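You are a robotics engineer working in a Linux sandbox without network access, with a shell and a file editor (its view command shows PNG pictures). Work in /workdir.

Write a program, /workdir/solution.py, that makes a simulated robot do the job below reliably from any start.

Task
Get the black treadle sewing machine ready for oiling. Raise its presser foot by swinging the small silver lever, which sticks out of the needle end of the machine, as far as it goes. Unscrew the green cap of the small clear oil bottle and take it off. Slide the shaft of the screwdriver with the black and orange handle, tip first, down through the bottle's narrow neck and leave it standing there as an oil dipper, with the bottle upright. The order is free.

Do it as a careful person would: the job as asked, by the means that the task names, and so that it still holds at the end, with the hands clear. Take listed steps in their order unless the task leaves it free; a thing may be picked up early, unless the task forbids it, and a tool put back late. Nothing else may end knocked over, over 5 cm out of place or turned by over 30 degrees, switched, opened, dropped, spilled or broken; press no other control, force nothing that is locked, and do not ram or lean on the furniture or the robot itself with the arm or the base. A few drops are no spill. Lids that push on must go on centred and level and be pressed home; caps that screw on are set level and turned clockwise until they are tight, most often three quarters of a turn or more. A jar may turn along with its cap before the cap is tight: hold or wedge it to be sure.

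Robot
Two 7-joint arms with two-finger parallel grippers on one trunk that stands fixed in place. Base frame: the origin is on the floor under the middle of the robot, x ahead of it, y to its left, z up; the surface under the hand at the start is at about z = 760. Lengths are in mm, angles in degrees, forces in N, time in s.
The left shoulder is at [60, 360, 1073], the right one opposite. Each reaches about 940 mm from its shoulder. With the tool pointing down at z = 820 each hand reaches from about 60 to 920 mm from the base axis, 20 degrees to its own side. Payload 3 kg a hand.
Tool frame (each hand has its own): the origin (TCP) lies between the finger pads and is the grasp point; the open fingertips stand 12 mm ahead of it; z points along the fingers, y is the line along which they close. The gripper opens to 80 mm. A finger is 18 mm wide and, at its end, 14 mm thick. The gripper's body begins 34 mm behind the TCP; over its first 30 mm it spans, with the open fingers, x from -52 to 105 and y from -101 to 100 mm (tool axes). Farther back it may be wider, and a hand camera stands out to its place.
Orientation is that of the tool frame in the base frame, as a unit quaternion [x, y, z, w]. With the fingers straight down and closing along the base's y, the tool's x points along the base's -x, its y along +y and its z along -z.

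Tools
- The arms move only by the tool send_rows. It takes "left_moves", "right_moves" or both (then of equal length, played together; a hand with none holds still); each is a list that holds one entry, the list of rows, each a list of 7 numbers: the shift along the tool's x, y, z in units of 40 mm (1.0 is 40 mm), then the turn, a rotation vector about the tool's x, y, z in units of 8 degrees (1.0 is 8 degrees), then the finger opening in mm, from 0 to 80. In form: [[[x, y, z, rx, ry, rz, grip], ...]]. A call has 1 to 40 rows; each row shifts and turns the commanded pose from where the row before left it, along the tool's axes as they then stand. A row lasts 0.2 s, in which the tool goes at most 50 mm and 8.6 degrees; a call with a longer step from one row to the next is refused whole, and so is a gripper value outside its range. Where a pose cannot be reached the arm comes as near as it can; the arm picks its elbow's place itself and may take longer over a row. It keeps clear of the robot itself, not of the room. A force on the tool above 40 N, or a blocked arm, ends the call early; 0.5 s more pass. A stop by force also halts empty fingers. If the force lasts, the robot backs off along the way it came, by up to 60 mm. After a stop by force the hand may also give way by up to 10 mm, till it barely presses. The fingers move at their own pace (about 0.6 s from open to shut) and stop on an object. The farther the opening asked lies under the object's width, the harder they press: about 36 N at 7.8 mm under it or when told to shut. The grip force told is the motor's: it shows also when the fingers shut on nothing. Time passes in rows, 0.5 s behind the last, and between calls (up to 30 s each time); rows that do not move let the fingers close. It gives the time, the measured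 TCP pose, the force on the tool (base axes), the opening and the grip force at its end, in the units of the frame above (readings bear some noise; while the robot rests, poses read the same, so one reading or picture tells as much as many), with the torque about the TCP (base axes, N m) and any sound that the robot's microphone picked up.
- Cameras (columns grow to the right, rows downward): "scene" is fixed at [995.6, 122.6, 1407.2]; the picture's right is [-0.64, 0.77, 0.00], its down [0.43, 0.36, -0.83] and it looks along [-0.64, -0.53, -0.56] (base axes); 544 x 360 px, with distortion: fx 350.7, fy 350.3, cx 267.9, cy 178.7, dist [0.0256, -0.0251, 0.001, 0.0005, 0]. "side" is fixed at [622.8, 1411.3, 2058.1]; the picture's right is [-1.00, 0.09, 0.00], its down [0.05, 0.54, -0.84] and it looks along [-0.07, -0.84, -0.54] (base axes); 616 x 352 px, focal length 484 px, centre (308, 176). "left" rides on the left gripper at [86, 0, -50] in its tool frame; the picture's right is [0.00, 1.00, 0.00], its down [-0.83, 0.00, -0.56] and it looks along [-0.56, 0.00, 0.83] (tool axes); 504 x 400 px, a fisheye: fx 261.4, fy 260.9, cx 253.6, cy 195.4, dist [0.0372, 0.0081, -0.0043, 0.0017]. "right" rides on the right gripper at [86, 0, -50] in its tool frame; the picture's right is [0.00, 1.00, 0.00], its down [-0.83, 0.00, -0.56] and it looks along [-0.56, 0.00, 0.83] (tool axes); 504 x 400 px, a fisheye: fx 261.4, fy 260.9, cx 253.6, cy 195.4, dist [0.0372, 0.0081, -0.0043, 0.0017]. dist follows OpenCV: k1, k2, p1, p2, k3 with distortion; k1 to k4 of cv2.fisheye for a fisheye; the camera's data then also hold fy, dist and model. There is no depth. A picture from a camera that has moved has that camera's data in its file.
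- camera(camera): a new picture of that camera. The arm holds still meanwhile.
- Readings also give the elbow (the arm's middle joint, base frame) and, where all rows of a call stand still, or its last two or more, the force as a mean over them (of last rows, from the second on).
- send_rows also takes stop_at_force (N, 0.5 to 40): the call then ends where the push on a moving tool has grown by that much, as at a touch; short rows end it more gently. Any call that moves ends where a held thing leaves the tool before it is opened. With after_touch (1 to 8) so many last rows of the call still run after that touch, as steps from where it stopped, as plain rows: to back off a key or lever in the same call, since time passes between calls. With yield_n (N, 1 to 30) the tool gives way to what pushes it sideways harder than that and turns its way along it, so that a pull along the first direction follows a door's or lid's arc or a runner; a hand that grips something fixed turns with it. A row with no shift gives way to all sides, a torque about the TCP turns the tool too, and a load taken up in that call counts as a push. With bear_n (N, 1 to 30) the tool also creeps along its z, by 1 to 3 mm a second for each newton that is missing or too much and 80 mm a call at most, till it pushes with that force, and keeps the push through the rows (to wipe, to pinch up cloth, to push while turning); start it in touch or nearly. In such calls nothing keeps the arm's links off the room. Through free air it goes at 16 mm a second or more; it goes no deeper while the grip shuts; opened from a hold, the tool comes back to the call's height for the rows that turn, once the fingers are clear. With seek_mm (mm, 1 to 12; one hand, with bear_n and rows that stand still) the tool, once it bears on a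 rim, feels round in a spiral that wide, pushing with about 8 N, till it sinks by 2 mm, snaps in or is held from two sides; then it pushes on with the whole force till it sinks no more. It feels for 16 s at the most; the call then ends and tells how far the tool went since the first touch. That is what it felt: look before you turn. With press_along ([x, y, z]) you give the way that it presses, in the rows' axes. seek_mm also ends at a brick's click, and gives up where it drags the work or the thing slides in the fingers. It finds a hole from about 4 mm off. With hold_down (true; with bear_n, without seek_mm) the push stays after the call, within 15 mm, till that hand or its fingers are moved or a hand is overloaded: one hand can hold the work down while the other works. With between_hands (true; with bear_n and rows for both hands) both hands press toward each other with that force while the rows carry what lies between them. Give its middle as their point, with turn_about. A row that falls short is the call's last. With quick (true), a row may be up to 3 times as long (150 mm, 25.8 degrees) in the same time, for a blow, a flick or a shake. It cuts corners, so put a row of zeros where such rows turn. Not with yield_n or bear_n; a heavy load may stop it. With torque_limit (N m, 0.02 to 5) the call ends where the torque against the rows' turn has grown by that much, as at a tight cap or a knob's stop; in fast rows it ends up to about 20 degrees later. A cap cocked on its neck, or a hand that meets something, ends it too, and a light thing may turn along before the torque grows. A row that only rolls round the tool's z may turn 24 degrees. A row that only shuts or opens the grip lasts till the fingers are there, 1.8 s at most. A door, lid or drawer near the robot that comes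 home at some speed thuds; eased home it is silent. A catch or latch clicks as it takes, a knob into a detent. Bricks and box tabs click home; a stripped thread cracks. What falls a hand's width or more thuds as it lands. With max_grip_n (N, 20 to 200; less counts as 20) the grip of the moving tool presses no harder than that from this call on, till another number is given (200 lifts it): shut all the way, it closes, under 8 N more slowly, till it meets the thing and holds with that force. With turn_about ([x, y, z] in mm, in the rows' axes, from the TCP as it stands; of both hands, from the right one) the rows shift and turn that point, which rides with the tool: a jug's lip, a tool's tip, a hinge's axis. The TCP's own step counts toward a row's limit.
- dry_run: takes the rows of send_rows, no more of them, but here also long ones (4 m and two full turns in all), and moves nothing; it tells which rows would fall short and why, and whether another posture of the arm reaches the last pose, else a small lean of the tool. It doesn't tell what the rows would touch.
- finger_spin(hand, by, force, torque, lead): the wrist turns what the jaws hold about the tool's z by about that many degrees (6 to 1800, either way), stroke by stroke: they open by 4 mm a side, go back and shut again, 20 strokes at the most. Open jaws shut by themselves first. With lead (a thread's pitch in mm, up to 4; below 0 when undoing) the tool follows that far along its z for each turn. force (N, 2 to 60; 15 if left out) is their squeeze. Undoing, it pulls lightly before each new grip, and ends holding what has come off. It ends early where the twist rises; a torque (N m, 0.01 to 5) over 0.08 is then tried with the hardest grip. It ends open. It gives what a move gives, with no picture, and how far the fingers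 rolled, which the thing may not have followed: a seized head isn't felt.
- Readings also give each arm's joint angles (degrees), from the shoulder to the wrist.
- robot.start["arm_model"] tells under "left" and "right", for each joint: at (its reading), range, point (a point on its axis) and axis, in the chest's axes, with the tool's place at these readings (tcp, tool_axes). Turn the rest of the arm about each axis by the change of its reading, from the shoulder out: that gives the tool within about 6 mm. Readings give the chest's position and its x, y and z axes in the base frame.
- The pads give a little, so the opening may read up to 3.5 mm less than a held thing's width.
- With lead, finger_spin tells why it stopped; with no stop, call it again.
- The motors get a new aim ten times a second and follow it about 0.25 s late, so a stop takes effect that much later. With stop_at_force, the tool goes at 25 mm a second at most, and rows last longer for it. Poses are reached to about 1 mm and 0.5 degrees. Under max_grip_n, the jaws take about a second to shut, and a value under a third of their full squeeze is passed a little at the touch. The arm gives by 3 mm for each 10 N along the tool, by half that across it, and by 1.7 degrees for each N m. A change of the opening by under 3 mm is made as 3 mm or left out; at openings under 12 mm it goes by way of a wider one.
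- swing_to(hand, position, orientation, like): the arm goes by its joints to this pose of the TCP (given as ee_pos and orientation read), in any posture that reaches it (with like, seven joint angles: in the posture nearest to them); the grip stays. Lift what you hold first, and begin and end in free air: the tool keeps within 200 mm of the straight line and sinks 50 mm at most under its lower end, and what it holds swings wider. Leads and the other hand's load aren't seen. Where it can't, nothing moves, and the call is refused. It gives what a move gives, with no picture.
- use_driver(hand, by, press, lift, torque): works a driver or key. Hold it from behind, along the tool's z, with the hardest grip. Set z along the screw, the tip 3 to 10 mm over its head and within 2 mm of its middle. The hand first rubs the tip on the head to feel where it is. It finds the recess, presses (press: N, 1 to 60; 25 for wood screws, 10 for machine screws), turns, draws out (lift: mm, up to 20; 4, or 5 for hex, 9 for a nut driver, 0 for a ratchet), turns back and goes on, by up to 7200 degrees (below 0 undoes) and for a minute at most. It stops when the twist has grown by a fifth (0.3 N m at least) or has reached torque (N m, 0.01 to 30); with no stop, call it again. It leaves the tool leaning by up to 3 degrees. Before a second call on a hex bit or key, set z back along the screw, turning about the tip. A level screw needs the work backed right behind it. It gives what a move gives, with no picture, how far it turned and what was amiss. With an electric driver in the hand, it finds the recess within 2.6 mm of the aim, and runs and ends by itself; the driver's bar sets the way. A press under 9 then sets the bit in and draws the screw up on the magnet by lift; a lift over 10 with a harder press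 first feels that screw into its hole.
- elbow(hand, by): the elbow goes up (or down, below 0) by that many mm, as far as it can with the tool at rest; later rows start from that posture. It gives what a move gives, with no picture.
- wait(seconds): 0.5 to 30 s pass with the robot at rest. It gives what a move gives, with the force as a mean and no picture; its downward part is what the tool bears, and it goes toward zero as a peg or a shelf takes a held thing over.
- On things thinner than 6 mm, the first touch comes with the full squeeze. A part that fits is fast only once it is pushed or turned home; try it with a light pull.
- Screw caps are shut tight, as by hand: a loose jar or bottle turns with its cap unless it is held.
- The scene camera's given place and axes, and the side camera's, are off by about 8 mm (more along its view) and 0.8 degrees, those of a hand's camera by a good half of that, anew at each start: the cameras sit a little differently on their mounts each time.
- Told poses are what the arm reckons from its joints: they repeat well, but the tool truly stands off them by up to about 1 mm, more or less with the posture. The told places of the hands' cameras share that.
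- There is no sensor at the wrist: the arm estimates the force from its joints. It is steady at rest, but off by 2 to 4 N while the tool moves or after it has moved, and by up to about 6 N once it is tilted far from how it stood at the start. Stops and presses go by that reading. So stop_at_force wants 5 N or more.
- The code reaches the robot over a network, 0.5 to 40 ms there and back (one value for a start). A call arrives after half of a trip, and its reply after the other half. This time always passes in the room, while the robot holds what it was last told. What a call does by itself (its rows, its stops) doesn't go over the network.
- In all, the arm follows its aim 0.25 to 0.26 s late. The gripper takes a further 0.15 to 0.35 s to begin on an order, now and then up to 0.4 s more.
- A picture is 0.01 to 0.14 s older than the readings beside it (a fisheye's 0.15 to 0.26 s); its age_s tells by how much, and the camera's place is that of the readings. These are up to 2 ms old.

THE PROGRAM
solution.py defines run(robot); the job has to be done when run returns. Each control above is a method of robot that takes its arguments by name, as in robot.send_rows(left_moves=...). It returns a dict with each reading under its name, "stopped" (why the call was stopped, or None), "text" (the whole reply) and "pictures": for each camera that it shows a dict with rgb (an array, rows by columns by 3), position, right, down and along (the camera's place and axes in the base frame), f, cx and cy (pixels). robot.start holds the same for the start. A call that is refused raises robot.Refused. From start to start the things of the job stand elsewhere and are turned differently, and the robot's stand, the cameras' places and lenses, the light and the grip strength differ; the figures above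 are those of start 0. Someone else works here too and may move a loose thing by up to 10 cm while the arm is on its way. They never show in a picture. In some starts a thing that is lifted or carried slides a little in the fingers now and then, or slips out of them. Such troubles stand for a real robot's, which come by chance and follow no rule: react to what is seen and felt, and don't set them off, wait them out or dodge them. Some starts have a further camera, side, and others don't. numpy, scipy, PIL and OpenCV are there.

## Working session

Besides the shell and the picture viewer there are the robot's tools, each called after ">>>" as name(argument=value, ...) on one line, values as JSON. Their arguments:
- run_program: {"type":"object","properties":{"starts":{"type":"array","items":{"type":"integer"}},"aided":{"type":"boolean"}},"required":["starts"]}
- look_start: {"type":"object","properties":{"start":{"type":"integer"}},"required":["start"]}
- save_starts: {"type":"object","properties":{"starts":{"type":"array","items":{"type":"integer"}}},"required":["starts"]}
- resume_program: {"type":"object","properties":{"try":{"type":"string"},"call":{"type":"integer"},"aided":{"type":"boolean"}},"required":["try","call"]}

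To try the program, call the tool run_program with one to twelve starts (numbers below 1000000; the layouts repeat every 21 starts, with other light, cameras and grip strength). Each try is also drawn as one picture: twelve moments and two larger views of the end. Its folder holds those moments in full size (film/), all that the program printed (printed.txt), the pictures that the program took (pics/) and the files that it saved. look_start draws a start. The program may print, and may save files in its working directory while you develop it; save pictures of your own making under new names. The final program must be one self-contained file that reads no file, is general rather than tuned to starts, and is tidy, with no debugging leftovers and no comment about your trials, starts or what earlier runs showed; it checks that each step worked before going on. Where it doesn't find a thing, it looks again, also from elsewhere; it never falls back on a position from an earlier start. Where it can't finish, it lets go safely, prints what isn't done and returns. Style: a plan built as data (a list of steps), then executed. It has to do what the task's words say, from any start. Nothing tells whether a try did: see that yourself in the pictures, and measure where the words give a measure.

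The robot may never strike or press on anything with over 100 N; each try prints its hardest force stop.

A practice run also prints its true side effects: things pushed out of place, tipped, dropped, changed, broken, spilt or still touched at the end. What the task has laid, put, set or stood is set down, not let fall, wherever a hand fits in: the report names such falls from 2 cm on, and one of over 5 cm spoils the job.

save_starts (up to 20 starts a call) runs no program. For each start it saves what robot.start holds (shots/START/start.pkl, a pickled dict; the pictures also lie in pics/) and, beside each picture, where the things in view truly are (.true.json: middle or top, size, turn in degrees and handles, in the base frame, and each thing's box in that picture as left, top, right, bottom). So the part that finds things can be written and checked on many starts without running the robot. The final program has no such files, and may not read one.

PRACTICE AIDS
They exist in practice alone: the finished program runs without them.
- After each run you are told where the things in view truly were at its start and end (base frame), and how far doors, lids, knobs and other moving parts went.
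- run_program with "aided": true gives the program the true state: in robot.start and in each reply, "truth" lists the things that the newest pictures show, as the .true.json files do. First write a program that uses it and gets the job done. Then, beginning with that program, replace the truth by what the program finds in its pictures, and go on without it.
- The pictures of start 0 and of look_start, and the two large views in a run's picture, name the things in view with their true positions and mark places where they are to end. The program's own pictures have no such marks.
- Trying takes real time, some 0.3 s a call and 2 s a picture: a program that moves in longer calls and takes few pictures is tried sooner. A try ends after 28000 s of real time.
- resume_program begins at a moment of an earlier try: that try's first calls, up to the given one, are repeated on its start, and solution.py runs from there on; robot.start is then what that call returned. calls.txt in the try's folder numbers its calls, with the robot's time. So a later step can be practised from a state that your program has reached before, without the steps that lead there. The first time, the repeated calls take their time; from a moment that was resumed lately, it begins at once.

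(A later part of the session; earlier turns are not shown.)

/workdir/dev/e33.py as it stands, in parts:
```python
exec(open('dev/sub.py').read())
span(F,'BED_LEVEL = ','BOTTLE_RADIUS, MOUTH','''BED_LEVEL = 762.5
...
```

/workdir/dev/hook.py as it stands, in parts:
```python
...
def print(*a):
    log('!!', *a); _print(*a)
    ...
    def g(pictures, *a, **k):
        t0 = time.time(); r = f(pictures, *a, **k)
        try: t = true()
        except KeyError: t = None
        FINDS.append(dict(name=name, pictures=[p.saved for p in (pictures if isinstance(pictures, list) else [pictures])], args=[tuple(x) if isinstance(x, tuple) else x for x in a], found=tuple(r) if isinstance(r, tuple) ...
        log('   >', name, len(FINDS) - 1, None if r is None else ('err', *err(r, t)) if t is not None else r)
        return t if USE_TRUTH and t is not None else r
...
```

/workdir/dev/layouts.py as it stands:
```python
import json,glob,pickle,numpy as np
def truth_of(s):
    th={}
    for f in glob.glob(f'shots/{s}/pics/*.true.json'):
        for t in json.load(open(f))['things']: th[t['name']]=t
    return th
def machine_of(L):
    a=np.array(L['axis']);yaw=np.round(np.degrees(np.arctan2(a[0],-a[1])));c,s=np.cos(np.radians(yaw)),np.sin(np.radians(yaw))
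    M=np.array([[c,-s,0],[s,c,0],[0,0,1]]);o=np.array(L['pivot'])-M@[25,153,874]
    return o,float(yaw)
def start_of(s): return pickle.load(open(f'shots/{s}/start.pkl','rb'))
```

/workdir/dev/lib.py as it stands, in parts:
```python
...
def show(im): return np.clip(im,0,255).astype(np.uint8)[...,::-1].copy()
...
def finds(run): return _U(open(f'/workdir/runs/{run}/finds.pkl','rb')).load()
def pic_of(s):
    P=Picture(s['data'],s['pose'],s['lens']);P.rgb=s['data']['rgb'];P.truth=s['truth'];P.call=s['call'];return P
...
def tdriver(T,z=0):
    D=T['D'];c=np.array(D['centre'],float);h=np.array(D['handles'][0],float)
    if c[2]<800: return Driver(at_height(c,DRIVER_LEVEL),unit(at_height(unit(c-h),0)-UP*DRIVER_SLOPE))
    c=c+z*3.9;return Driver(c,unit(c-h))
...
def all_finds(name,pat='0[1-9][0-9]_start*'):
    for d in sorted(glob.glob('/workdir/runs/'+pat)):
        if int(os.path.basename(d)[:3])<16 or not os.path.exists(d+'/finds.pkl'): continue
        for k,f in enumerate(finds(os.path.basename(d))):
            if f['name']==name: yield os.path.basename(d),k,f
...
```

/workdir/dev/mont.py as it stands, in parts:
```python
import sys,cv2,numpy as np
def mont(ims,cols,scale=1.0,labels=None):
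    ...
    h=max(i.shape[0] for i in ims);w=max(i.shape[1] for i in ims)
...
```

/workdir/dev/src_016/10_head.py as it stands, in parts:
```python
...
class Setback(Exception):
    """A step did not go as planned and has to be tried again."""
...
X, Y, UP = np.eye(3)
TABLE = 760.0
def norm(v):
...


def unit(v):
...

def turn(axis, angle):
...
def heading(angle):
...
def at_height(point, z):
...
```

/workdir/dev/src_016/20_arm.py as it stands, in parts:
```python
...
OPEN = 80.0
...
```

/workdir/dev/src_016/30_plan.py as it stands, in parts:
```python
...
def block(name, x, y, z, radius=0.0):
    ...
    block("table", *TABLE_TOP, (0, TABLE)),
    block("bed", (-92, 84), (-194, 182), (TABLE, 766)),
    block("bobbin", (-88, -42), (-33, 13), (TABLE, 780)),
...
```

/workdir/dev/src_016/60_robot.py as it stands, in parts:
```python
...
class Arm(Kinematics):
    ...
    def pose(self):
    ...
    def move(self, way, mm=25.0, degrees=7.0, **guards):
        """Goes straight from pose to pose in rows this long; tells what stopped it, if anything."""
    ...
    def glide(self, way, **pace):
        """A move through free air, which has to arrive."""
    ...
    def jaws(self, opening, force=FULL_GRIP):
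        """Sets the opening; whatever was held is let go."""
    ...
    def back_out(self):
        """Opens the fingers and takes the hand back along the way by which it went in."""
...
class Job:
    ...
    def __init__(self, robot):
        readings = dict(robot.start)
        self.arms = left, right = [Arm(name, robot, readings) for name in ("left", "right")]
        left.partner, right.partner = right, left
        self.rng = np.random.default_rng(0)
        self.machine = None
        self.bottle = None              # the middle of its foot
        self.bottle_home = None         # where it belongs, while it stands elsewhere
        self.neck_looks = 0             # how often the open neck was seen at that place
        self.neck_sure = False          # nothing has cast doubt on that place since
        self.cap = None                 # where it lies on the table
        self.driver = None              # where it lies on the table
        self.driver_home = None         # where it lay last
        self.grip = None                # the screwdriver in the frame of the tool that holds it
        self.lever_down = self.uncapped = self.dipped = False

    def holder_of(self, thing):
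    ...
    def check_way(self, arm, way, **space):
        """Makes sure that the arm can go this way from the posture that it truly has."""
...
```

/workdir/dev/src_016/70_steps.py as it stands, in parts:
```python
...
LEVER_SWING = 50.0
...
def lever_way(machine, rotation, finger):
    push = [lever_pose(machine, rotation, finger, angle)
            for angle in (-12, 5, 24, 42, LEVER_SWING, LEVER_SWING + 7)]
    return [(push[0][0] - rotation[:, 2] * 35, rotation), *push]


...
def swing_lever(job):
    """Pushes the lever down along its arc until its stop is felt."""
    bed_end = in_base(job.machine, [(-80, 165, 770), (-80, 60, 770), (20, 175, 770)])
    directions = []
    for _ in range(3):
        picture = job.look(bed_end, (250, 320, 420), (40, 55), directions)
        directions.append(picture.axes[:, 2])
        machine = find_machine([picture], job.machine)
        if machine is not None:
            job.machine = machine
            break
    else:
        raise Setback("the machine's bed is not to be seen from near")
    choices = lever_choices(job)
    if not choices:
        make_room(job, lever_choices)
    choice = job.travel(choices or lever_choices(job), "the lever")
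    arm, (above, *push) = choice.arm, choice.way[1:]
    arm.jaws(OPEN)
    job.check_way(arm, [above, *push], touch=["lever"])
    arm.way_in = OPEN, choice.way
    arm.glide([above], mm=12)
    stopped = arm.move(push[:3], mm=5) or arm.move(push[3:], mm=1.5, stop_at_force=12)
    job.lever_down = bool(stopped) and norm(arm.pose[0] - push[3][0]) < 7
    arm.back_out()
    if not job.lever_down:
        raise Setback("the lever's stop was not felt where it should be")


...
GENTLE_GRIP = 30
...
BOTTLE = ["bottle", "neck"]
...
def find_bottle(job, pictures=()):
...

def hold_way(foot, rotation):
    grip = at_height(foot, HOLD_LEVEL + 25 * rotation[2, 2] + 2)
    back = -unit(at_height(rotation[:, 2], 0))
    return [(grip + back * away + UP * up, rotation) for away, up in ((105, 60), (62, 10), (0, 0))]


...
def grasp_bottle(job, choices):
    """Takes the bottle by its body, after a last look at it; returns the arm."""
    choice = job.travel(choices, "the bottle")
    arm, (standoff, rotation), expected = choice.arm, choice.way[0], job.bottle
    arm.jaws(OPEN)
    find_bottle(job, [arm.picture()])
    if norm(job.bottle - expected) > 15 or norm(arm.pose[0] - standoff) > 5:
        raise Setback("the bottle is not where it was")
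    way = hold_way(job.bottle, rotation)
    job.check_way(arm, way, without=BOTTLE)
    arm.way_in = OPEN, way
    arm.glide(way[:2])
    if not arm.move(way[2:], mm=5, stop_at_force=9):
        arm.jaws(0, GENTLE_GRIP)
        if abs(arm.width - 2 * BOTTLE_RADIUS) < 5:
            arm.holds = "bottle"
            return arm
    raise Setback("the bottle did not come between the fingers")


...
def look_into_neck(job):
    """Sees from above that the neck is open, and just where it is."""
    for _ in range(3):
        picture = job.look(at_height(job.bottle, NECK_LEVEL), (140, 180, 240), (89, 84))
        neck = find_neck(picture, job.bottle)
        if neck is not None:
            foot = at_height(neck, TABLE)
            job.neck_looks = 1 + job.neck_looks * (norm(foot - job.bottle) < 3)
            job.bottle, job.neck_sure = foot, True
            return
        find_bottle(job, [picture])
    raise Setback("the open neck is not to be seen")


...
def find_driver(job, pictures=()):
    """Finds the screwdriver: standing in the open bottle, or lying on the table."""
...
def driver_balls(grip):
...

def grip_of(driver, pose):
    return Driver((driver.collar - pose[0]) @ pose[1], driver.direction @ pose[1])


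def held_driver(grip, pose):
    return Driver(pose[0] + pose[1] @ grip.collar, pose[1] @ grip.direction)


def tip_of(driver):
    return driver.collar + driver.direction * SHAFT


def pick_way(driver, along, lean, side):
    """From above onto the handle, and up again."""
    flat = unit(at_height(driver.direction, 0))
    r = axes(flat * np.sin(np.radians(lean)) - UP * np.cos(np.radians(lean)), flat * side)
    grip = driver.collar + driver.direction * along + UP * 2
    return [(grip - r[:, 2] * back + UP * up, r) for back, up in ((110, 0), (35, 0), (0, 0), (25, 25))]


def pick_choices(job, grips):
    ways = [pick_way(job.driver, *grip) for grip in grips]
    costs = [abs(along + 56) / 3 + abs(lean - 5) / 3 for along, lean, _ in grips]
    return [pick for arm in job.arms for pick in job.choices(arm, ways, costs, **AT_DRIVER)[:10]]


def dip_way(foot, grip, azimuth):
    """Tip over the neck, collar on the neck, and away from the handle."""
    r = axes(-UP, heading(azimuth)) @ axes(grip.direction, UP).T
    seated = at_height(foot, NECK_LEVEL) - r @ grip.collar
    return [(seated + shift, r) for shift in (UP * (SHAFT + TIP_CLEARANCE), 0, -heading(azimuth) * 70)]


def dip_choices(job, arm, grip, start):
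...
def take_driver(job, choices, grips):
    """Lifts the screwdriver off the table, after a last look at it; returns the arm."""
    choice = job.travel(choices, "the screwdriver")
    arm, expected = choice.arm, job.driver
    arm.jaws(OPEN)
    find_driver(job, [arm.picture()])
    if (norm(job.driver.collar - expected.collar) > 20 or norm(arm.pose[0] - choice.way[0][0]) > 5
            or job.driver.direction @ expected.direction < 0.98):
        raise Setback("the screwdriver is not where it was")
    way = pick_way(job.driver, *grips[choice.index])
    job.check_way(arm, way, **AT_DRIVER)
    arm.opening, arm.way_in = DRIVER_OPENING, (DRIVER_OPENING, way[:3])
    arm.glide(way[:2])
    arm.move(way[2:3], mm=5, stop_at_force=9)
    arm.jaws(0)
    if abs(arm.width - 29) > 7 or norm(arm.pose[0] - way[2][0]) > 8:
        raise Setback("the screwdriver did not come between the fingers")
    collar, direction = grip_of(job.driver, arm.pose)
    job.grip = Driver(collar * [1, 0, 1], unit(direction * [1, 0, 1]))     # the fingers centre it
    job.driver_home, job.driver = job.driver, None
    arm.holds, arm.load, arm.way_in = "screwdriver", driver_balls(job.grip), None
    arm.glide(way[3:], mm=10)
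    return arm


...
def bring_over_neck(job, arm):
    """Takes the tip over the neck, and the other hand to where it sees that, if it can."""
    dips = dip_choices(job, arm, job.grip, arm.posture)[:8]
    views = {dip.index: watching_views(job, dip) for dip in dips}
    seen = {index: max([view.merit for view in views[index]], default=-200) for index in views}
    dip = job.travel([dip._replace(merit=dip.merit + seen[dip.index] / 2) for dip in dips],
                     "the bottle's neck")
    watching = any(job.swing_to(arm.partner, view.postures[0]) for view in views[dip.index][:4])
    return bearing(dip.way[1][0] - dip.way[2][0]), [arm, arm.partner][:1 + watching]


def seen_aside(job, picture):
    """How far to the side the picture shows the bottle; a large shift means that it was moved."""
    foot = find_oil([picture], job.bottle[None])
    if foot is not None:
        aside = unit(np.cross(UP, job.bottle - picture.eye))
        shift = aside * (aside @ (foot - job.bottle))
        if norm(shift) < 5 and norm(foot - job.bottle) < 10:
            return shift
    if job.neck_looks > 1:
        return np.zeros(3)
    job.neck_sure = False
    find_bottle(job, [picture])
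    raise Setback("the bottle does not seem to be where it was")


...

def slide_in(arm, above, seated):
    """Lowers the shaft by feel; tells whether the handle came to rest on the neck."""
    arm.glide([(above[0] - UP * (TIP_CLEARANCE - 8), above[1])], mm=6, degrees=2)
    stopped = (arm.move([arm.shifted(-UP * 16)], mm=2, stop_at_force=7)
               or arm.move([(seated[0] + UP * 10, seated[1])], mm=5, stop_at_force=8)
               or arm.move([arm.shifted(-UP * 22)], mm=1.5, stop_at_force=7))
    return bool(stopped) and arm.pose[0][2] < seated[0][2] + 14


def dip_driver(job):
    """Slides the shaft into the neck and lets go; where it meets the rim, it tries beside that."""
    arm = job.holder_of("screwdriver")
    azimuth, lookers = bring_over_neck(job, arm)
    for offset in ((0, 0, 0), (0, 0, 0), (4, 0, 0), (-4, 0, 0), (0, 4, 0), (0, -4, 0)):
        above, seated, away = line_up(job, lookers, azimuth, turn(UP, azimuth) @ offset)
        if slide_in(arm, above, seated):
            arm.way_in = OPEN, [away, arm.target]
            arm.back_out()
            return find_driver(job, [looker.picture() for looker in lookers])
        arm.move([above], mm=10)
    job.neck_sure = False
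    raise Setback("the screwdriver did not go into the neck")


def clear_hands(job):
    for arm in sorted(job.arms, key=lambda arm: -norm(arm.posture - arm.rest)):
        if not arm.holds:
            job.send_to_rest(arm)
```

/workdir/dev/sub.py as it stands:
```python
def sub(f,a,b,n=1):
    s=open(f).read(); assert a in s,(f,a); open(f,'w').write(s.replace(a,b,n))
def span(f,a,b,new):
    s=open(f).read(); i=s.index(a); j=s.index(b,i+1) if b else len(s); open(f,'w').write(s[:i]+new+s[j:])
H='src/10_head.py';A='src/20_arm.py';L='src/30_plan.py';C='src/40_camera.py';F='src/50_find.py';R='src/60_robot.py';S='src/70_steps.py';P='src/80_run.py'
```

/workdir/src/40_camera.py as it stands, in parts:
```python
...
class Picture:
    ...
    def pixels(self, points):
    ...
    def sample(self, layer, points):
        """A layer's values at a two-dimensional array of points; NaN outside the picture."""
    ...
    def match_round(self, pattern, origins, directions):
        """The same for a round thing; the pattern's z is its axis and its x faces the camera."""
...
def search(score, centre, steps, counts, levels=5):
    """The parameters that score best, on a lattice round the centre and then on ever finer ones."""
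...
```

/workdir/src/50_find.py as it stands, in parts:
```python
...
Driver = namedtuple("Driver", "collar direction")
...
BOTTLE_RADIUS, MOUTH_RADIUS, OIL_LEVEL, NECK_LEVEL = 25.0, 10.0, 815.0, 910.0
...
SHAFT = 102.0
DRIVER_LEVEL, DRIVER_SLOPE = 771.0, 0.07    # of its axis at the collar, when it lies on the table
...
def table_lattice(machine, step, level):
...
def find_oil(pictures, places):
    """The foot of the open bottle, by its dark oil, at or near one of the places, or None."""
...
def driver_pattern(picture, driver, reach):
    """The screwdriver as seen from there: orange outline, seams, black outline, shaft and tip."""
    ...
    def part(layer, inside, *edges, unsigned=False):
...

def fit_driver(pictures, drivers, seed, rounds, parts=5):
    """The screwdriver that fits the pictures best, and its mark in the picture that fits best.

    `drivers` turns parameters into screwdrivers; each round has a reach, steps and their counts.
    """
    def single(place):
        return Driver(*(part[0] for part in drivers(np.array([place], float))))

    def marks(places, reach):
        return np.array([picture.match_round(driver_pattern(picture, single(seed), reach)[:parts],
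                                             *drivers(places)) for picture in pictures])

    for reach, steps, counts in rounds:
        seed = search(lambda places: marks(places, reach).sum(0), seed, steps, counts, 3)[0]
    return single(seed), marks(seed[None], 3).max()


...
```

```bash
cd /workdir && cat dev/t14.py; cat dev/fk.sh; cat dev/fake.py 2>/dev/null | head -120; sed -n 1,40p src/20_arm.py; sed -n 108,130p src/20_arm.py
```

```text
from fake import *
def job_of(n):
    F=Fake(n);F.start0=dict(F.start['pictures'])
    G['find_lens']=lambda *a:LENS;G['find_machine']=lambda *a:F.m
    patch(F)
    j=Job(F);survey(j);return j
def why(j,ways,par,top=4,**sp):
    S=j.space(j.arms[0],**sp);p,r=subdivide(ways,25,12);res=[]
    for i in range(len(ways)):
        g=np.where(S.free_pairs,np.inf,solid_gaps(S.solids,carried(S.hand,p[i],r[i]),S.hand[:,3]));t,b,k=np.unravel_index(g.argmin(),g.shape)
        res.append((g.min(),i,S.solids[k].name,S.hand[b],t))
    res.sort(key=lambda x:-x[0])
    print('  hand-free',sum(x[0]>4 for x in res),'arms',[len(j.choices(a,ways,**sp)) for a in j.arms])
    for g,i,n,b,t in res[:top]: print('   ',round(float(g),1),par[i],n,b,t)
if __name__=='__main__':
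  for n in range(21):
    j=job_of(n)
    par=list(product(range(-120,31,10),range(10,81,10),range(0,360,15)));ways=[lever_way(j.machine,aim(j.machine.yaw+a,p,r)) for a,p,r in par]
    C=[j.choices(a,ways,opening=0,touch=['lever']) for a in j.arms]
    print(n,[len(c) for c in C],[(par[c[0].index],int(c[0].merit)) for c in C if c])
    if min(map(len,C))==0 and n in (1,3): why(j,ways,par,opening=0,touch=['lever'])
export OMP_NUM_THREADS=1 OPENBLAS_NUM_THREADS=1; cd /workdir
printf '%s\n' "$@" | xargs -P2 -I{} sh -c 'python3 dev/fake.py {} > /tmp/fk{} 2>&1'
for n in "$@"; do grep -v 'ready for oiling' /tmp/fk$n | uniq -c | sed 's/^ *1 //' | tail -8; done
"""kinematic stand-in"""
import lib
from lib import *
G=lib.__dict__
class Refused(Exception): pass
class Fake:
    Refused=Refused
    def __init__(s,n):
        s.start=start_of(n);s.T=truth_of(n);s.K={h:Kinematics(h,s.start) for h in ('left','right')};s.q={h:np.array(s.start[h+'_joint angles']) for h in s.K}
        s.cmd={h:pose_in(s.start,h) for h in s.K};s.w={h:80. for h in s.K};s.calls=0;s.pics=0;s.hold={h:None for h in s.K}
        o,yaw=machine_of(s.T['treadle machine foot lever']);s.m=Machine(at_height(o,0),yaw);s.b=at_height(s.T['hair oil bottle']['centre'],TABLE)
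        D=s.T['cross screwdriver'];s.d=Driver(at_height(D['centre'],DRIVER_LEVEL),unit(heading(D['yaw'])-UP*DRIVER_SLOPE));s.log=[];s.path=0;s.d0=s.d;s.c=None;s.slips=eval(os.environ.get('SLIPS','{}'))
    def rep(s,stopped=None):
        s.calls+=1;r={'stopped':stopped,'text':''}
        for h,K in s.K.items():
            (p,),(R,)=K.tool(s.q[h][None]);r[h+'_ee_pos']=p;r[h+'_orientation']=Rotation.from_matrix(R).as_quat();r[h+'_joint angles']=s.q[h];r[h+'_width']=s.w[h];r[h+'_wrist_force']=[0,0,0]
        return r
    def jaw(s,h,w):
        p,R=s.cmd[h]
        if w>0: s.w[h]=w;s.hold[h]=None;return
        if s.hold[h]: return
        s.w[h]=0
        if norm(p-at_height(s.b,820))<12: s.w[h]=49.5;s.hold[h]=('b',s.b-p)
        elif norm(p-at_height(s.b,912))<8: s.w[h]=33;s.hold[h]=('c',)
        else:
            a=(p-s.d.collar)@s.d.direction
            if norm(p-s.d.collar-a*s.d.direction)<10: s.w[h]=31 if a<0 else 5;s.hold[h]=('d',grip_of(s.d,(p,R)))
    def go(s,h,p,R):
        s.cmd[h]=(p,R);K=s.K[h]
        s.q[h]=np.clip(K.follow(s.q[h][None],p[None],R[None])[0],K.limits[:,0],K.limits[:,1])
        if s.hold[h] and s.hold[h][0]=='b': s.b=at_height(p+s.hold[h][1],TABLE)
        if s.hold[h] and s.hold[h][0]=='d': s.d=held_driver(s.hold[h][1],(p,R))
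    def slip(s,h):
        if s.hold[h] and s.hold[h][0] in s.slips and s.cmd[h][0][2]>(925 if s.hold[h][0]=='c' else 830):
            s.slips[s.hold[h][0]]-=1
            if s.slips[s.hold[h][0]]==0:
                if s.hold[h][0]=='d': s.d=Driver(s.d0.collar+[8,12,0],turn(UP,15)@s.d0.direction)
                else: s.c=at_height(s.cmd[h][0],TABLE)
                s.hold[h]=None;s.w[h]=0;return True
    def send_rows(s,left_moves=None,right_moves=None,**k):
        h='left' if left_moves else 'right';rows=(left_moves or right_moves)[0];assert len(rows)<=40
        for r in np.array(rows):
            assert norm(r[:3])*40<=50 and norm(r[3:6])*8<=(8.6 if np.abs(r[:5]).max()>0 else 24)
            if s.slip(h): return s.rep('the held thing left the tool')
            s.jaw(h,r[6]);p,R=s.cmd[h];s.go(h,p+R@r[:3]*40,R@Rotation.from_rotvec(r[3:6]*8,degrees=True).as_matrix())
            if k.get('stop_at_force') and s.hold[h] and s.hold[h][0]=='d' and norm(s.d.collar-at_height(s.b,909))<3: return s.rep('force')
            if k.get('stop_at_force') and min(norm(lever_pose(s.m,R,f,51)[0]-s.cmd[h][0]) for f in (1,-1))<2.5: return s.rep('force')
        return s.rep()
    def swing_to(s,hand,position,orientation,like):
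        s.path+=np.abs(s.q[hand]-like).max();s.q[hand]=np.array(like);s.go(hand,np.array(position),Rotation.from_quat(orientation).as_matrix());return s.rep()
    def wait(s,seconds): return s.rep()
    def camera(s,camera): s.pics+=1;return {**s.rep(),'pictures':{camera:s.start0[camera]}}
    def finger_spin(s,hand,by,**k):
        for i in range(10):
            p,R=s.cmd[hand];s.go(hand,p,R@turn(UP,by/10))
        return s.rep()
def patch(F):
    G['find_cap']=lambda p,m,level=901:(F.b+UP*141 if F.c is None else None) if level>800 else F.c;G['find_oil']=lambda *a:F.b;G['find_lying_driver']=lambda *a:F.d;G['find_raised_driver']=lambda *a:F.d;G['find_neck']=lambda *a:F.b+UP*150
def trial(n,verbose=False):
    F=Fake(n);F.start0=dict(F.start['pictures'])
    G['find_lens']=lambda *a:LENS;G['find_machine']=lambda *a:F.m
    patch(F)
    o=[]
    if not hasattr(Job,'t0'): Job.t0=Job.travel
    def travel(job,choices,purpose):
        c=Job.t0(job,choices,purpose)
        if 'view' not in purpose or verbose: o.append(f"{purpose[4:9]}:{c.arm.name[0]}{c.merit:.0f}{'>' if c.lead else '/'}{len(choices)}")
        return c
    Job.travel=travel
    b0=G['bring_over_neck']
    def b(job,arm):
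        r=b0(job,arm);o.append('W' if len(r[1])>1 else 'BLIND');
        if len(r[1])>1:
            e=arm.partner.pose;v=at_height(job.bottle,950)-e[0]-e[1]@LENS[0];o.append(f"d{norm(v):.0f},a{abs(wrap(bearing(v)-r[0])):.0f},p{-np.degrees(np.arcsin(unit(v)[2])):.0f}")
        return r
    G['bring_over_neck']=b
    t=time.time();run(F);print(n,*o,'calls',F.calls,'pics',F.pics,'deg',int(F.path),'t',round(time.time()-t))
if __name__=='__main__':
    for n in sys.argv[1:]: trial(int(n))


# ---------------------------------------------------------------------------------------------
# The arms: kinematics and a body made of balls
# ---------------------------------------------------------------------------------------------

# From joint to joint with all angles at zero; the joints turn about z and y by turns.
LINKS = np.array([[0, 0, 0], [0, 0, 0], [0, 0, 316], [82.5, 0, 0], [-82.5, 0, 384], [0, 0, 0],
                  [-88, 0, 107], [0, 0, 100]], float)
# link, x, y, z, radius
ARM_BALLS = np.array([
    [1, 0, 0, 140, 62], [2, 0, 0, -90, 62], [2, 40, 20, -35, 60], [2, 82, 55, 0, 58],
    [3, 0, -55, 0, 58], [3, -45, -20, 35, 60], [3, -82, 0, 75, 60],
    [4, 0, 0, -250, 60], [4, 0, 20, -200, 55], [4, 0, 60, -155, 45], [4, 0, 80, -105, 42],
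    [4, 0, 85, -55, 46], [4, 0, 80, 0, 55], [4, 0, 25, 0, 57],
    [5, 0, 0, 0, 56], [5, -45, 0, -15, 50], [5, -88, 0, -38, 48], [5, -88, 0, 5, 46],
    [5, -88, 0, 45, 46]], float)
# x, y, z, radius in the tool's frame: palm, back of the hand, wrist, camera, box opposite it
HAND_BALLS = np.array(
    [[0, y, -56, 23] for y in (-80, -48, -16, 16, 48, 80)]
    + [[0, y, -45, 14] for y in (-90, 90)] + [[0, y, -78, 32] for y in (-72, -36, 0, 36, 72)]
    + [[0, 0, -125, 46], [0, 65, -122, 28], [0, -65, -122, 28]]
    + [[93, 0, -62, 22], [58, 0, -80, 13], [-39, 0, -52, 16], [-39, 0, -68, 16]], float)
FINGERTIP = 12.0
OPEN = 80.0
LENS = np.array([86.0, 0.0, -50.0]), axes(np.array([-0.5625, 0.0, 0.8268]), X)
NO_LOAD = np.zeros((0, 4))


def finger_balls(opening):
    return np.array([[0, side * (opening / 2 + y), z, r] for side in (-1, 1)
                     for y, z, r in ((7, 2, 11), (13, -14, 12), (15, -28, 13))], float)


def about_y(a):
    c, s, o = np.cos(a), np.sin(a), np.zeros_like(a)
    return np.stack([c, o, s, o, o + 1, o, -s, o, c], -1).reshape(a.shape + (3, 3))


def about_z(a):
            gram = jacobian.transpose(0, 2, 1) @ jacobian + 1e-5 * np.eye(6)
            q = q + np.degrees(jacobian @ np.linalg.solve(gram, error[..., None]))[..., 0]
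        return q

    def balls(self, q):
        """Centres of the arm's balls, and the tool's pose."""
        origins, frames = self.links(q)
        link = ARM_BALLS[:, 0].astype(int)
        offsets = ARM_BALLS[:, 1:4] * [1, self.sign[0], 1]
        centres = origins[:, link] + np.einsum("nbij,bj->nbi", frames[:, link], offsets)
        return centres, origins[:, 7], frames[:, 7]


def carried(balls, p, r):
    """Centres of balls that ride with the tool."""
    return p[:, None] + balls[:, :3] @ r.transpose(0, 2, 1)


def ball_gap(first, first_radii, second, second_radii):
    """The least gap between two sets of balls, for each posture."""
    squared = ((first ** 2).sum(-1)[:, :, None] + (second ** 2).sum(-1)[:, None]
               - 2 * first @ second.transpose(0, 2, 1))
    return (np.sqrt(np.maximum(squared, 0)) - first_radii[:, None] - second_radii).min((1, 2))
```

```bash
cd /workdir && cat > dev/e34.py <<'E'
exec(open('dev/sub.py').read())
span(F,'def fit_driver',None,'''def fit_driver(pictures, drivers, seed, rounds, cost=0.0):
    """The screwdriver that fits the pictures best, and its mark in the picture that fits best.

    `drivers` turns parameters into screwdrivers, and `cost` is that of their distance from zero.
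    Each round has a reach, the steps of the parameters and their counts.
    """
    def single(place):
        return Driver(*(part[0] for part in drivers(np.array([place], float))))

    def marks(places, reach):
        return np.array([picture.match_round(driver_pattern(picture, single(seed), reach),
                                             *drivers(places)) for picture in pictures])

    for reach, steps, counts in rounds:
        seed = search(lambda places: marks(places, reach).sum(0) - cost * norm(places),
                      seed, steps, counts, 3)[0]
    return single(seed), marks(seed[None], 3).max()


def find_lying_driver(pictures, machine):
    """The screwdriver lying on the table, found from the orange collar of its handle; or None."""
    def drivers(places):
        directions = unit(heading(places[:, 2]) - UP * DRIVER_SLOPE)
        return Driver(places * [1, 1, 0] + UP * DRIVER_LEVEL + directions * 13, directions)

    spots = table_lattice(machine, 7, DRIVER_LEVEL)
    spots = spots[np.any([picture.sample("orange", spots[None])[0] > 1 for picture in pictures], 0)]
    if not len(spots):
        return None
    seeds = []
    for yaw in range(0, 360, 6):
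        places, near = spots * [1, 1, 0] + UP * yaw, Driver(spots.mean(0), heading(yaw))
        marks = sum(picture.match_round(driver_pattern(picture, near, 6), *drivers(places))
                    for picture in pictures)
        seeds.append((marks.max(), *places[marks.argmax()]))
    rounds = [(4, (3, 3, 2), (3, 3, 3)), (2, (1, 1, 0.7), (3, 3, 3))]
    driver, mark = max((fit_driver(pictures, drivers, max(seeds[k:k + 10])[1:], rounds)
                        for k in range(0, 60, 10)), key=lambda fit: fit[1])
    return driver if mark > 0.52 else None


def find_gripped_driver(picture, guess):
    """The screwdriver on the axis of the guess, seen by the hand that grips it; or None."""
    def drivers(slides):
        return Driver(guess.collar + slides * guess.direction, guess.direction + 0 * slides)

    driver, mark = fit_driver([picture], drivers, [0.0], [(4, [2], [30]), (2, [1], [4])])
    return driver if mark > GRIPPED_LEAST else None


def find_held_driver(picture, guess, across):
    """The screwdriver between fingers that close along `across`, seen from the side; or None."""
    sideways = np.cross(across, guess.direction)

    def drivers(slides):
        """Slides: of the handle's middle along and across its axis, and of the tip from there."""
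        middles = guess.collar + (slides[:, :1] - 50) * guess.direction + slides[:, 1:2] * sideways
        directions = unit(guess.direction * 150 + slides[:, 2:] * sideways)
        return Driver(middles + directions * 50, directions)

    rounds = [(5, (3, 3, 6), (8, 5, 10)), (2, (1, 1, 2), (3, 3, 4))]
    driver, mark = fit_driver([picture], drivers, np.zeros(3), rounds, HELD_COST)
    return driver if mark > HELD_LEAST else None


def find_dipper(pictures, foot):
    """The screwdriver, if it stands in the bottle with its handle on the neck; else None."""
    def drivers(places):
        """Places: of the collar from the middle of the neck, and of the tip from under that."""
        leans = np.column_stack([places[:, 3:], np.full(len(places), -SHAFT)])
        return Driver(at_height(foot, NECK_LEVEL) + places[:, :3], unit(leans))

    rounds = [(3, (4, 4, 3, 8, 8), (2, 2, 1, 3, 3))]
    driver, mark = fit_driver(pictures, drivers, np.zeros(5), rounds)
    return driver if mark > 0.48 else None

GRIPPED_LEAST=HELD_LEAST=0;HELD_COST=0.003

''')
E
python dev/e34.py; cat > dev/t31.py <<'E'
from lib import *
import lib
_fit=fit_driver;M=[]
def fd(*a):
    r=_fit(*a);M.append(r[1]);return r
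lib.fit_driver=fd
rng=np.random.default_rng(0);seen={}
for run,k,f in all_finds('find_raised_driver'):
    Ps=[pic_of(s) for s in f['pictures']];p,r=Ps[0].pose;t=tdriver(f['truth'],r[:,2]);g=grip_of(t,(p,r))
    if abs(g.collar[2])>40 or len(Ps)<2: continue
    seen[run]=seen.get(run,0)+1
    if seen[run]>2: continue
    out=[]
    for cost in (0.002,0.004,0.008):
        lib.HELD_COST=cost;E=[];rng=np.random.default_rng(k)
        for i in range(8):
            dx,dz,th=rng.uniform(-1,1,3)*[12,8,10]*(1 if i else 0.1)
            R_=turn(Y,th);gg=held_driver(Driver(R_@(g.collar*[1,0,1])+[dx,0,dz],R_@unit(g.direction*[1,0,1])),(p,r))
            M.clear();d=find_held_driver(Ps[1],gg,r[:,1]);side=np.cross(r[:,1],t.direction)
            E.append((tip_of(d)-tip_of(t))@side)
        out.append(f'{np.round(E).astype(int)}')
    G=[]
    for dx in (0,-40,-15,15,40):
        gg=held_driver(Driver(g.collar*[1,0,1]+g.direction*dx+[0,0,1.3],unit(g.direction*[1,0,1])),(p,r));d=find_gripped_driver(Ps[0],gg);G.append(f'{(d.collar-t.collar)@t.direction:.0f}/{M[-1]:.2f}')
    print(run[9:],k,*out,'%.2f'%M[0],'|',*G)
E
python dev/t31.py
```

```text
0 9 [14 15 -3 15 14 15  0 14] [ 0 15 -3 -3 14 14 -3 15] [  0  15 -14 -15  15  14  -3  15] 0.51 | 6/0.59 4/0.59 5/0.59 5/0.59 5/0.57
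1 9 [-2 -2 -2 -2 -2 -2 -2 -2] [ -2  -2 -19 -19  -2  -2  -2  -2] [ -2  10 -19 -19  17  -2  -4  18] 0.44 | -1/0.56 -1/0.55 -1/0.56 -1/0.51 -1/0.53
13 10 [0 0 1 0 1 1 1 1] [2 0 1 0 1 1 1 1] [  2 -12   1   0  17   2   0  17] 0.56 | -1/0.67 -1/0.67 -1/0.67 -1/0.66 -1/0.67
13 12 [ 2  2 13  3  2  3 13 13] [ 2  2 13  3  2 13 13 13] [ 2  2 13  3  3 13 13 13] 0.61 | -0/0.64 0/0.63 0/0.65 -0/0.65 -0/0.64
4 16 [ -2 -11 -11  -1  -1 -11  18  -2] [ -2 -11 -11  -1  18 -11  19  -2] [ -1 -12 -12  -1  18 -11  19  -2] 0.53 | 3/0.45 4/0.45 4/0.45 4/0.45 4/0.45
4 18 [ -1  -1  -1  -1  13  -1 -10  -9] [ -1  -1  -1  -1  13   0 -10 -21] [ -1  -1  -1   0  14  -1 -10 -20] 0.42 | 4/0.45 4/0.48 4/0.46 4/0.46 4/0.47
5 13 [0 0 0 0 0 0 0 0] [ 1  1  1  1  1 -4  0  0] [ 1 13 12  1  1 -9  0  0] 0.59 | 3/0.35 3/0.35 2/0.35 3/0.36 2/0.36
5 15 [-1  0  0 -1 -1  0 -1  0] [-1 -1  0  0 -1  0 -1  0] [  0  -1   0   7 -19  -1  -1   7] 0.46 | 3/0.38 3/0.38 3/0.38 3/0.39 2/0.39
6 11 [  2   3   3   3 -26   2   3   2] [2 3 3 2 2 2 3 2] [  2  14  13   2 -13   2  13   2] 0.53 | 5/0.39 8/0.38 7/0.40 6/0.41 5/0.38
6 13 [  3   3  16   3   3 -24   3   3] [  3  16  16   3   3 -23   3   3] [  3  16  16  16  16 -22   2   3] 0.55 | 9/0.36 8/0.38 8/0.37 9/0.37 4/0.34
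7 9 [-1 -1 -1 -1 -1 -1 -1 -1] [-1 -1 -1 -1 -1 -1 -1 -1] [  0  16 -10 -10  21   0  -1  22] 0.43 | 2/0.50 2/0.50 2/0.50 2/0.50 2/0.50
```

```bash
cd /workdir && cat > dev/e35.py <<'E'
exec(open('dev/sub.py').read())
span(F,'''    def drivers(slides):
        """Slides: of the handle's middle''','def find_dipper','''    def drivers(slides):
        """Slides: of the handle along its axis, and of its two ends across that."""
        collars = guess.collar + slides[:, :1] * guess.direction + slides[:, 1:2] * sideways
        tilts = slides[:, 1:2] - slides[:, 2:]
        return Driver(collars, unit(guess.direction * 100 + tilts * sideways))

    rounds = [(4, (2.5, 2.5, 2.5), (9, 8, 8)), (2, (1, 1, 1), (3, 3, 4)), (1.2, (0.5, 0.5, 0.5), (2, 3, 3))]
    driver, mark = fit_driver([picture], drivers, np.zeros(3), rounds, HELD_COST)
    return driver if mark > HELD_LEAST else None


''')
E
python dev/e35.py; sed -i 's/for cost in (0.002,0.004,0.008)/for cost in (0.0,0.002,0.004)/; s/for dx in (0,-40,-15,15,40)/for dx in (0,)/' dev/t31.py; python dev/t31.py
```

```text
0 9 [13 14 14 14 13 14 14 14] [13 14  0 14 13 14 13 14] [14 14 -2 -1 13 14 -2 14] 0.48 | 6/0.59
1 9 [-3 -3 -3 -3 -3 -3 -3 -3] [-3 -3 -3 -3 -3 -3 -3 -3] [-3 -3 -3 -3 -3 -3 -3 -3] 0.60 | -1/0.56
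13 10 [2 2 2 2 2 2 2 2] [2 2 2 2 2 2 2 2] [2 2 2 2 2 2 2 2] 0.58 | -1/0.67
13 12 [2 2 2 2 2 2 2 2] [2 2 2 2 2 2 2 2] [2 2 2 2 2 2 2 2] 0.66 | -0/0.64
4 16 [-1 -1 -1 -1 -1 -1 -1 -1] [-1 -1 -1 -1 -1 -1 -1 -1] [-1 -1 -1 -1 -1 -1 -1 -1] 0.53 | 3/0.45
4 18 [0 0 0 0 0 0 0 0] [0 0 0 0 0 0 0 0] [0 0 0 0 0 0 0 0] 0.51 | 4/0.45
5 13 [1 1 1 1 1 1 1 1] [1 1 1 1 1 1 1 1] [1 1 1 1 1 0 1 1] 0.59 | 3/0.35
5 15 [1 1 1 0 1 1 1 1] [1 1 1 1 0 1 0 1] [1 1 1 1 0 1 0 1] 0.57 | 3/0.38
6 11 [2 2 2 2 2 2 2 2] [2 2 3 2 3 3 2 2] [2 3 2 2 2 3 3 2] 0.53 | 5/0.39
6 13 [3 2 2 2 2 2 2 2] [3 2 2 2 2 2 2 2] [3 3 2 2 2 2 2 2] 0.54 | 9/0.36
7 9 [0 0 0 0 0 0 0 0] [0 0 0 0 0 0 0 0] [0 0 0 0 0 0 0 0] 0.59 | 2/0.50
```

```bash
cd /workdir && cat > dev/v4.py <<'E'
from lib import *
def over(P,ds):
    im=show(P.rgb*1.15)
    for d,col in ds:
        pts=P.pixels(d.collar+np.outer(np.linspace(-104,102,30),d.direction))
        for u,v in pts: cv2.circle(im,(int(u+.5),int(v+.5)),0,col,-1)
    return im
rows=[]
for a in sys.argv[1:]:
    run,k=a.split(':');f=finds('016_start'+run)[int(k)];Ps=[pic_of(s) for s in f['pictures']];t=tdriver(f['truth'],Ps[0].pose[1][:,2])
    print(a,(Ps[1].eye-Ps[0].pose[0])@Ps[0].pose[1])
    rows.append(over(Ps[1],[(t,(0,255,0))]))
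cv2.imwrite('view/a.png',np.vstack([np.hstack(rows[:3]),np.hstack(rows[3:])]))
E
python dev/v4.py 0:9 1:9 4:16 5:13 7:9 6:11
```

```text
0:9 [-62.3 240.1 -47.2]
1:9 [ 140.3 -257.1   37.6]
4:16 [-65.2 236.1 -39.1]
5:13 [-58.7 242.6  51.3]
7:9 [-138.2  241.2  -74.2]
6:11 [ -36.9 -249.3 -179.5]
```

View /workdir/view/a.png

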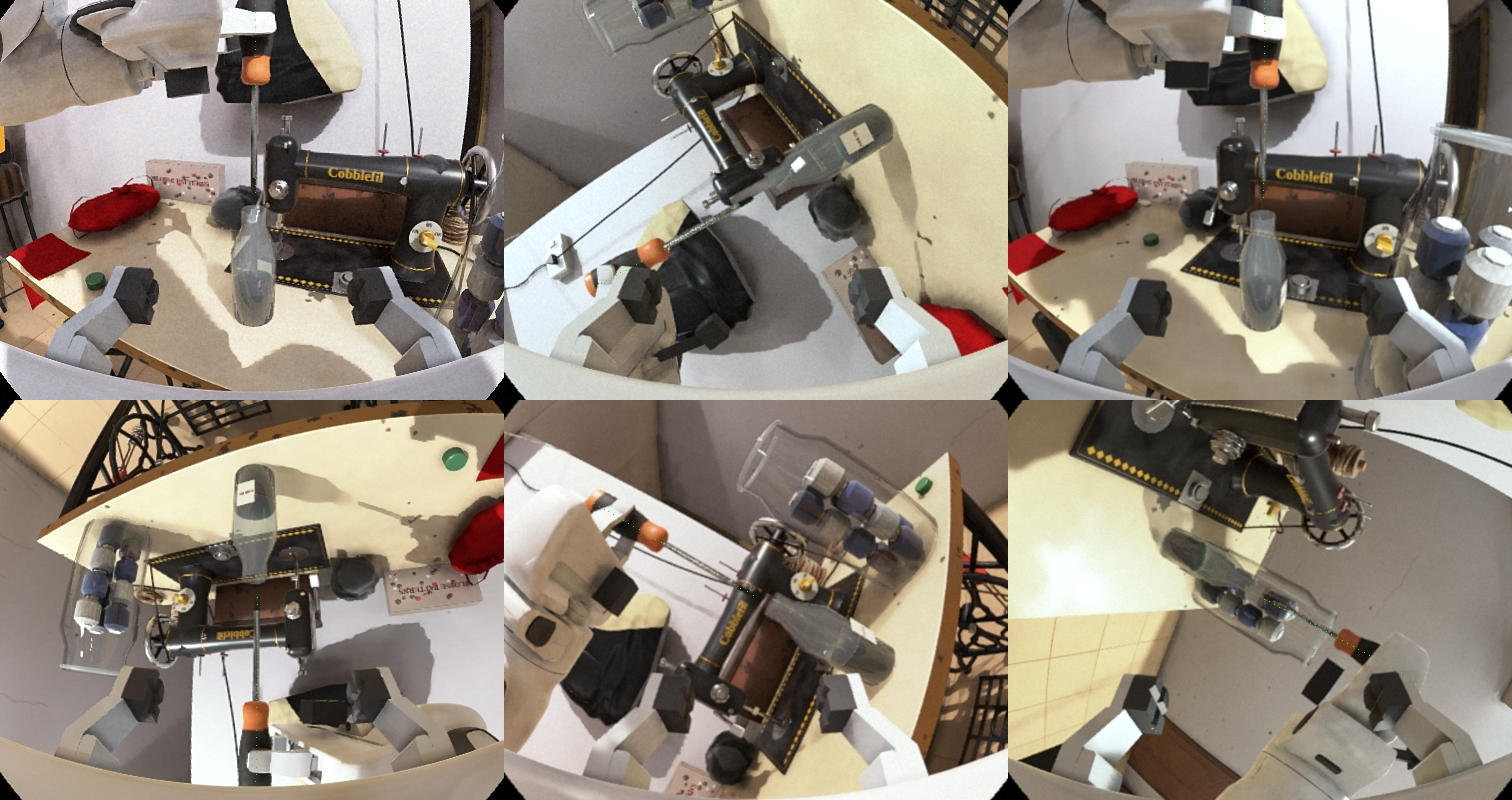

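```bash
cd /workdir && cat > dev/e36.py <<'E'
exec(open('dev/sub.py').read())
span(F,'def find_gripped_driver','def find_held_driver','''def held_driver(grip, pose):
    return Driver(pose[0] + pose[1] @ grip.collar, pose[1] @ grip.direction)


def grip_of(driver, pose):
    return Driver((driver.collar - pose[0]) @ pose[1], driver.direction @ pose[1])


def shows_grip(picture, grip):
    """Whether a hand's own camera shows the handle about as far along its axis as expected."""
    guess = held_driver(grip, picture.pose)

    def drivers(slides):
        return Driver(guess.collar + slides * guess.direction, guess.direction + 0 * slides)

    seen, _ = fit_driver([picture], drivers, [0.0], [(4, [2], [30])], 0.002)
    return norm(seen.collar - guess.collar) < 15


def slide_between(before, after, grip):
    """By how much the ends of the handle's orange parts differ in two pictures of its holder."""
    along, across = np.arange(-140, 30, 0.5)[:, None, None], np.arange(-8, 9, 2)[:, None]
    points = grip.collar + along * grip.direction + across * Y
    first, second = ((picture.sample("orange", picture.pose[0] + points @ picture.pose[1].T) > 0.7
                      ).sum(1) > 2 for picture in (before, after))
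    return 0.5 * np.count_nonzero(first != second)


''')
sub(F,'''    rounds = [(4, (2.5, 2.5, 2.5), (9, 8, 8)), (2, (1, 1, 1), (3, 3, 4)), (1.2, (0.5, 0.5, 0.5), (2, 3, 3))]
    driver, mark = fit_driver([picture], drivers, np.zeros(3), rounds, HELD_COST)
    return driver if mark > HELD_LEAST else None''','''    rounds = [(4, [2.5] * 3, (9, 8, 8)), (2, [1] * 3, (3, 3, 4)), (1.2, [0.5] * 3, (2, 3, 3))]
    driver, mark = fit_driver([picture], drivers, np.zeros(3), rounds, 0.002)
    return driver if mark > 0.35 else None''')
sub(F,'\nGRIPPED_LEAST=HELD_LEAST=0;HELD_COST=0.003\n','')
span(S,'def grip_of','def pick_way','')
sub(R,'''        self.neck_looks = 0             # how often the open neck was seen at that place
        self.neck_sure = False          # nothing has cast doubt on that place since
''','''        self.neck_sure = False          # the open neck was seen there, and nothing has cast doubt
        self.doubted = None             # the last place of the bottle on which doubt was cast
''')
sub(R,'''        self.grip = None                # the screwdriver in the frame of the tool that holds it
''','''        self.grip = None                # the screwdriver in the frame of the tool that holds it
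        self.grip_picture = None        # that grip, as the holding hand saw it
''')
sub(S,'''def hold_way(foot''','''def bottle_in_doubt(job, picture):
    """Whether the picture fails to show the bottle in its place; a place is doubted only once."""
    foot = find_oil([picture], job.bottle[None])
    return ((foot is None or norm(foot - job.bottle) > 10)
            and (job.doubted is None or norm(job.doubted - job.bottle) > 6))


def check_bottle(job, picture):
    if bottle_in_doubt(job, picture):
        job.doubted, job.neck_sure = job.bottle, False
        find_bottle(job, [picture])
        raise Setback("the bottle did not seem to be where it was")


def hold_way(foot''')
sub(S,'''    arm.glide(way[:2])
    if not arm.move(way[2:], mm=5, stop_at_force=9):
        arm.jaws(0, GENTLE_GRIP)
        if abs(arm.width - 2 * BOTTLE_RADIUS) < 5:
            arm.holds = "bottle"
''','''    arm.glide(way[:2])
    check_bottle(job, arm.picture())
    if not arm.move(way[2:], mm=5, stop_at_force=9):
        arm.jaws(0, GENTLE_GRIP)
        if abs(arm.width - 2 * BOTTLE_RADIUS) < 5:
            arm.holds, job.doubted = "bottle", None
''')
sub(S,'''            foot = at_height(neck, TABLE)
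            job.neck_looks = 1 + job.neck_looks * (norm(foot - job.bottle) < 3)
            job.bottle, job.neck_sure = foot, True
''','''            job.bottle, job.neck_sure = at_height(neck, TABLE), True
''')
sub(S,'''    job.grip = Driver(collar * [1, 0, 1], unit(direction * [1, 0, 1]))     # the fingers centre it
''','''    job.grip = Driver(collar * [1, 0, 1], unit(direction * [1, 0, 1]))     # the fingers centre it
    job.grip_picture = arm.picture()
    if not shows_grip(job.grip_picture, job.grip):
        raise Setback("the handle is not gripped where it should be")
''')
span(S,'def seen_aside','def slide_in','''def review_grip(job, arm, views, anyway):
    """If the screwdriver has slid in the fingers, or anyway, measures anew how it is held."""
    picture = arm.picture()
    slid = slide_between(job.grip_picture, picture, job.grip) > 9
    if slid or anyway:
        guess = held_driver(job.grip, arm.pose)
        seen = find_held_driver(views[0], guess, arm.pose[1][:, 1]) if views else None
        if seen is not None:
            job.grip, job.grip_picture = grip_of(seen, arm.pose), picture
            arm.load = driver_balls(job.grip)
        elif slid:
            job.neck_sure = False
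            raise Setback("the screwdriver has slid in the fingers")


''')
span(S,'def dip_driver','def clear_hands','''def dip_driver(job):
    """Slides the shaft into the neck and lets go; where it meets the rim, it tries beside that."""
    arm = job.holder_of("screwdriver")
    azimuth, watchers = bring_over_neck(job, arm)
    for attempt, offset in enumerate((0, 0, 5, -5)):
        views = [watcher.picture() for watcher in watchers]
        for view in views:
            check_bottle(job, view)
        review_grip(job, arm, views, anyway=attempt == 1)
        above, seated, away = dip_way(job.bottle + heading(azimuth) * offset, job.grip, azimuth)
        job.check_way(arm, [above, seated, away], touch=BOTTLE)
        arm.glide([above], mm=10, degrees=3)
        if slide_in(arm, above, seated) and not any(bottle_in_doubt(job, watcher.picture())
                                                    for watcher in watchers):
            arm.way_in = OPEN, [away, arm.target]
            arm.back_out()
            return find_driver(job, [looker.picture() for looker in [arm, *watchers]])
        arm.move([above], mm=10)
    job.neck_sure = False
    raise Setback("the screwdriver did not go into the neck")


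''')
sub(S,'[arm, arm.partner][:1 + watching]','[arm.partner] * watching')
sub(S,'LEVER_SWING, LEVER_SWING + 7)','LEVER_SWING, LEVER_SWING + 11)')
sub(S,'norm(arm.pose[0] - push[3][0]) < 7','norm(arm.pose[0] - push[3][0]) < 11')
sub(L,'(-194, 182), (TABLE, 766))','(-194, 183), (TABLE, 764))')
sub(L,'block("bed", (-92, 84)','block("bed", (-94, 84)')
# dev tools
sub('dev/fake.py',"G['find_raised_driver']=lambda *a:F.d;","G['find_held_driver']=lambda *a:F.d;G['shows_grip']=lambda *a:True;G['slide_between']=lambda *a:0;G['find_dipper']=lambda *a:F.d if F.d.collar[2]>900 else None;")
sub('dev/fake.py',"len(r[1])>1","len(r[1])>0",2)
E
python dev/e36.py; grep -n "tip_of" src/*.py; cat >> dev/lib.py <<'E'
def tip_of(d): return d.collar+d.direction*SHAFT
E
time sh dev/fk.sh $(seq 0 20)
```

```text
0 lever:r73/265 bottl:l68/16 cap:r46/4 ace f:r75>107 screw:r84/10 bottl:r109>4 W d253,a80,p15 calls 114 pics 14 deg 1360 t 15
1 lever:l46/8 bottl:r70/15 cap:l54/4 ace f:l78>2 screw:l62/1 bottl:l110>3 W d259,a85,p0 calls 109 pics 14 deg 1237 t 13
2 lever:l64/260 bottl:l79/15 cap:r61/2 ace f:r52>8 screw:l89/17 bottl:l111>2 W d259,a85,p0 calls 97 pics 14 deg 834 t 15
3 bottl:r47/27 lever:r42/20 bottl:l78/34 cap:r60/2 ace f:r88>23 screw:l95/19 bottl:l115>4 W d253,a85,p15 calls 128 pics 16 deg 1318 t 24
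4 lever:r65/460 bottl:l61/8 cap:r46/3 ace f:r51>21 screw:l84/18 bottl:l110>2 W d248,a180,p31 calls 109 pics 14 deg 1282 t 14
5 lever:l62/320 bottl:r85/24 cap:l56/7 ace f:l89>165 screw:r92/20 bottl:r121>8 W d253,a105,p15 calls 100 pics 14 deg 1043 t 26
6 lever:r67/438 bottl:r57/13 bottl:l75/13 cap:r55/4 ace f:r64>41 bottl:r51/12 screw:r84/8 bottl:r103>3 W d259,a70,p0 calls 140 pics 18 deg 1481 t 29
7 lever:r66/774 bottl:l63/4 cap:r48/2 ace f:r44/3 screw:l95/20 bottl:l115>3 W d259,a70,p0 calls 103 pics 14 deg 1236 t 20
8 lever:r67/654 bottl:l81/15 cap:r60/2 ace f:r67>69 screw:r94/18 bottl:r114>5 W d259,a75,p0 calls 109 pics 14 deg 1281 t 19
9 lever:l64/287 bottl:r84/20 cap:l59/2 ace f:l88>89 screw:l52/5 ace f:l62>1 screw:l78/6 bottl:l93>2 W d253,a100,p15 calls 117 pics 16 deg 1191 t 17
10 lever:r51/39 bottl:l75/12 cap:r61/2 ace f:r74>21 screw:l84/15 bottl:l102>3 W d253,a85,p15 calls 107 pics 14 deg 1083 t 11
11 lever:r62/777 bottl:r63/13 bottl:l76/9 cap:r61/2 ace f:r74>41 bottl:r55/10 screw:r93/20 bottl:r117>6 W d253,a70,p15 calls 138 pics 18 deg 1464 t 24
12 lever:r65/343 bottl:l71/16 cap:r51/4 ace f:r79>129 screw:r23/1 bottl:r51/2 W d259,a90,p0 calls 118 pics 14 deg 1669 t 13
13 lever:r32/12 bottl:r87/46 cap:l57/2 ace f:l97>32 screw:l16/1 ace f:l48>1 screw:r47/1 bottl:r85>1 W d253,a120,p15 calls 122 pics 16 deg 1221 t 14
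14 lever:r64/785 bottl:l73/9 cap:r52/1 ace f:r84>64 screw:l82/20 bottl:l106>4 W d253,a130,p15 calls 104 pics 14 deg 1118 t 21
15 lever:r65/577 bottl:r69/14 cap:l44/1 ace f:l87>143 screw:l94/10 bottl:l118>3 W d253,a105,p15 calls 96 pics 14 deg 692 t 18
16 lever:r63/436 bottl:l83/18 cap:r62/2 ace f:r61>24 screw:l43/4 bottl:l85/6 W d259,a70,p0 calls 108 pics 14 deg 1258 t 18
17 lever:l68/127 bottl:r75/12 cap:l62/1 ace f:l91>110 screw:l85/10 bottl:l114>4 W d253,a95,p15 calls 96 pics 14 deg 922 t 14
18 lever:r64/580 bottl:l61/5 cap:r54/1 ace f:r50>10 screw:l90/20 bottl:l111>3 W d259,a75,p0 calls 103 pics 14 deg 1062 t 16
19 lever:r58/118 bottl:r63/4 cap:l48/3 ace f:l87>16 screw:l91/20 bottl:l121>8 W d253,a105,p15 calls 100 pics 14 deg 1030 t 19
20 lever:l70/320 bottl:r92/37 cap:l62/2 ace f:l78>76 screw:l92/9 bottl:l117>3 W d253,a110,p15 calls 98 pics 14 deg 909 t 16
real	3m18.557s
user	5m37.955s
sys	0m39.653s
```

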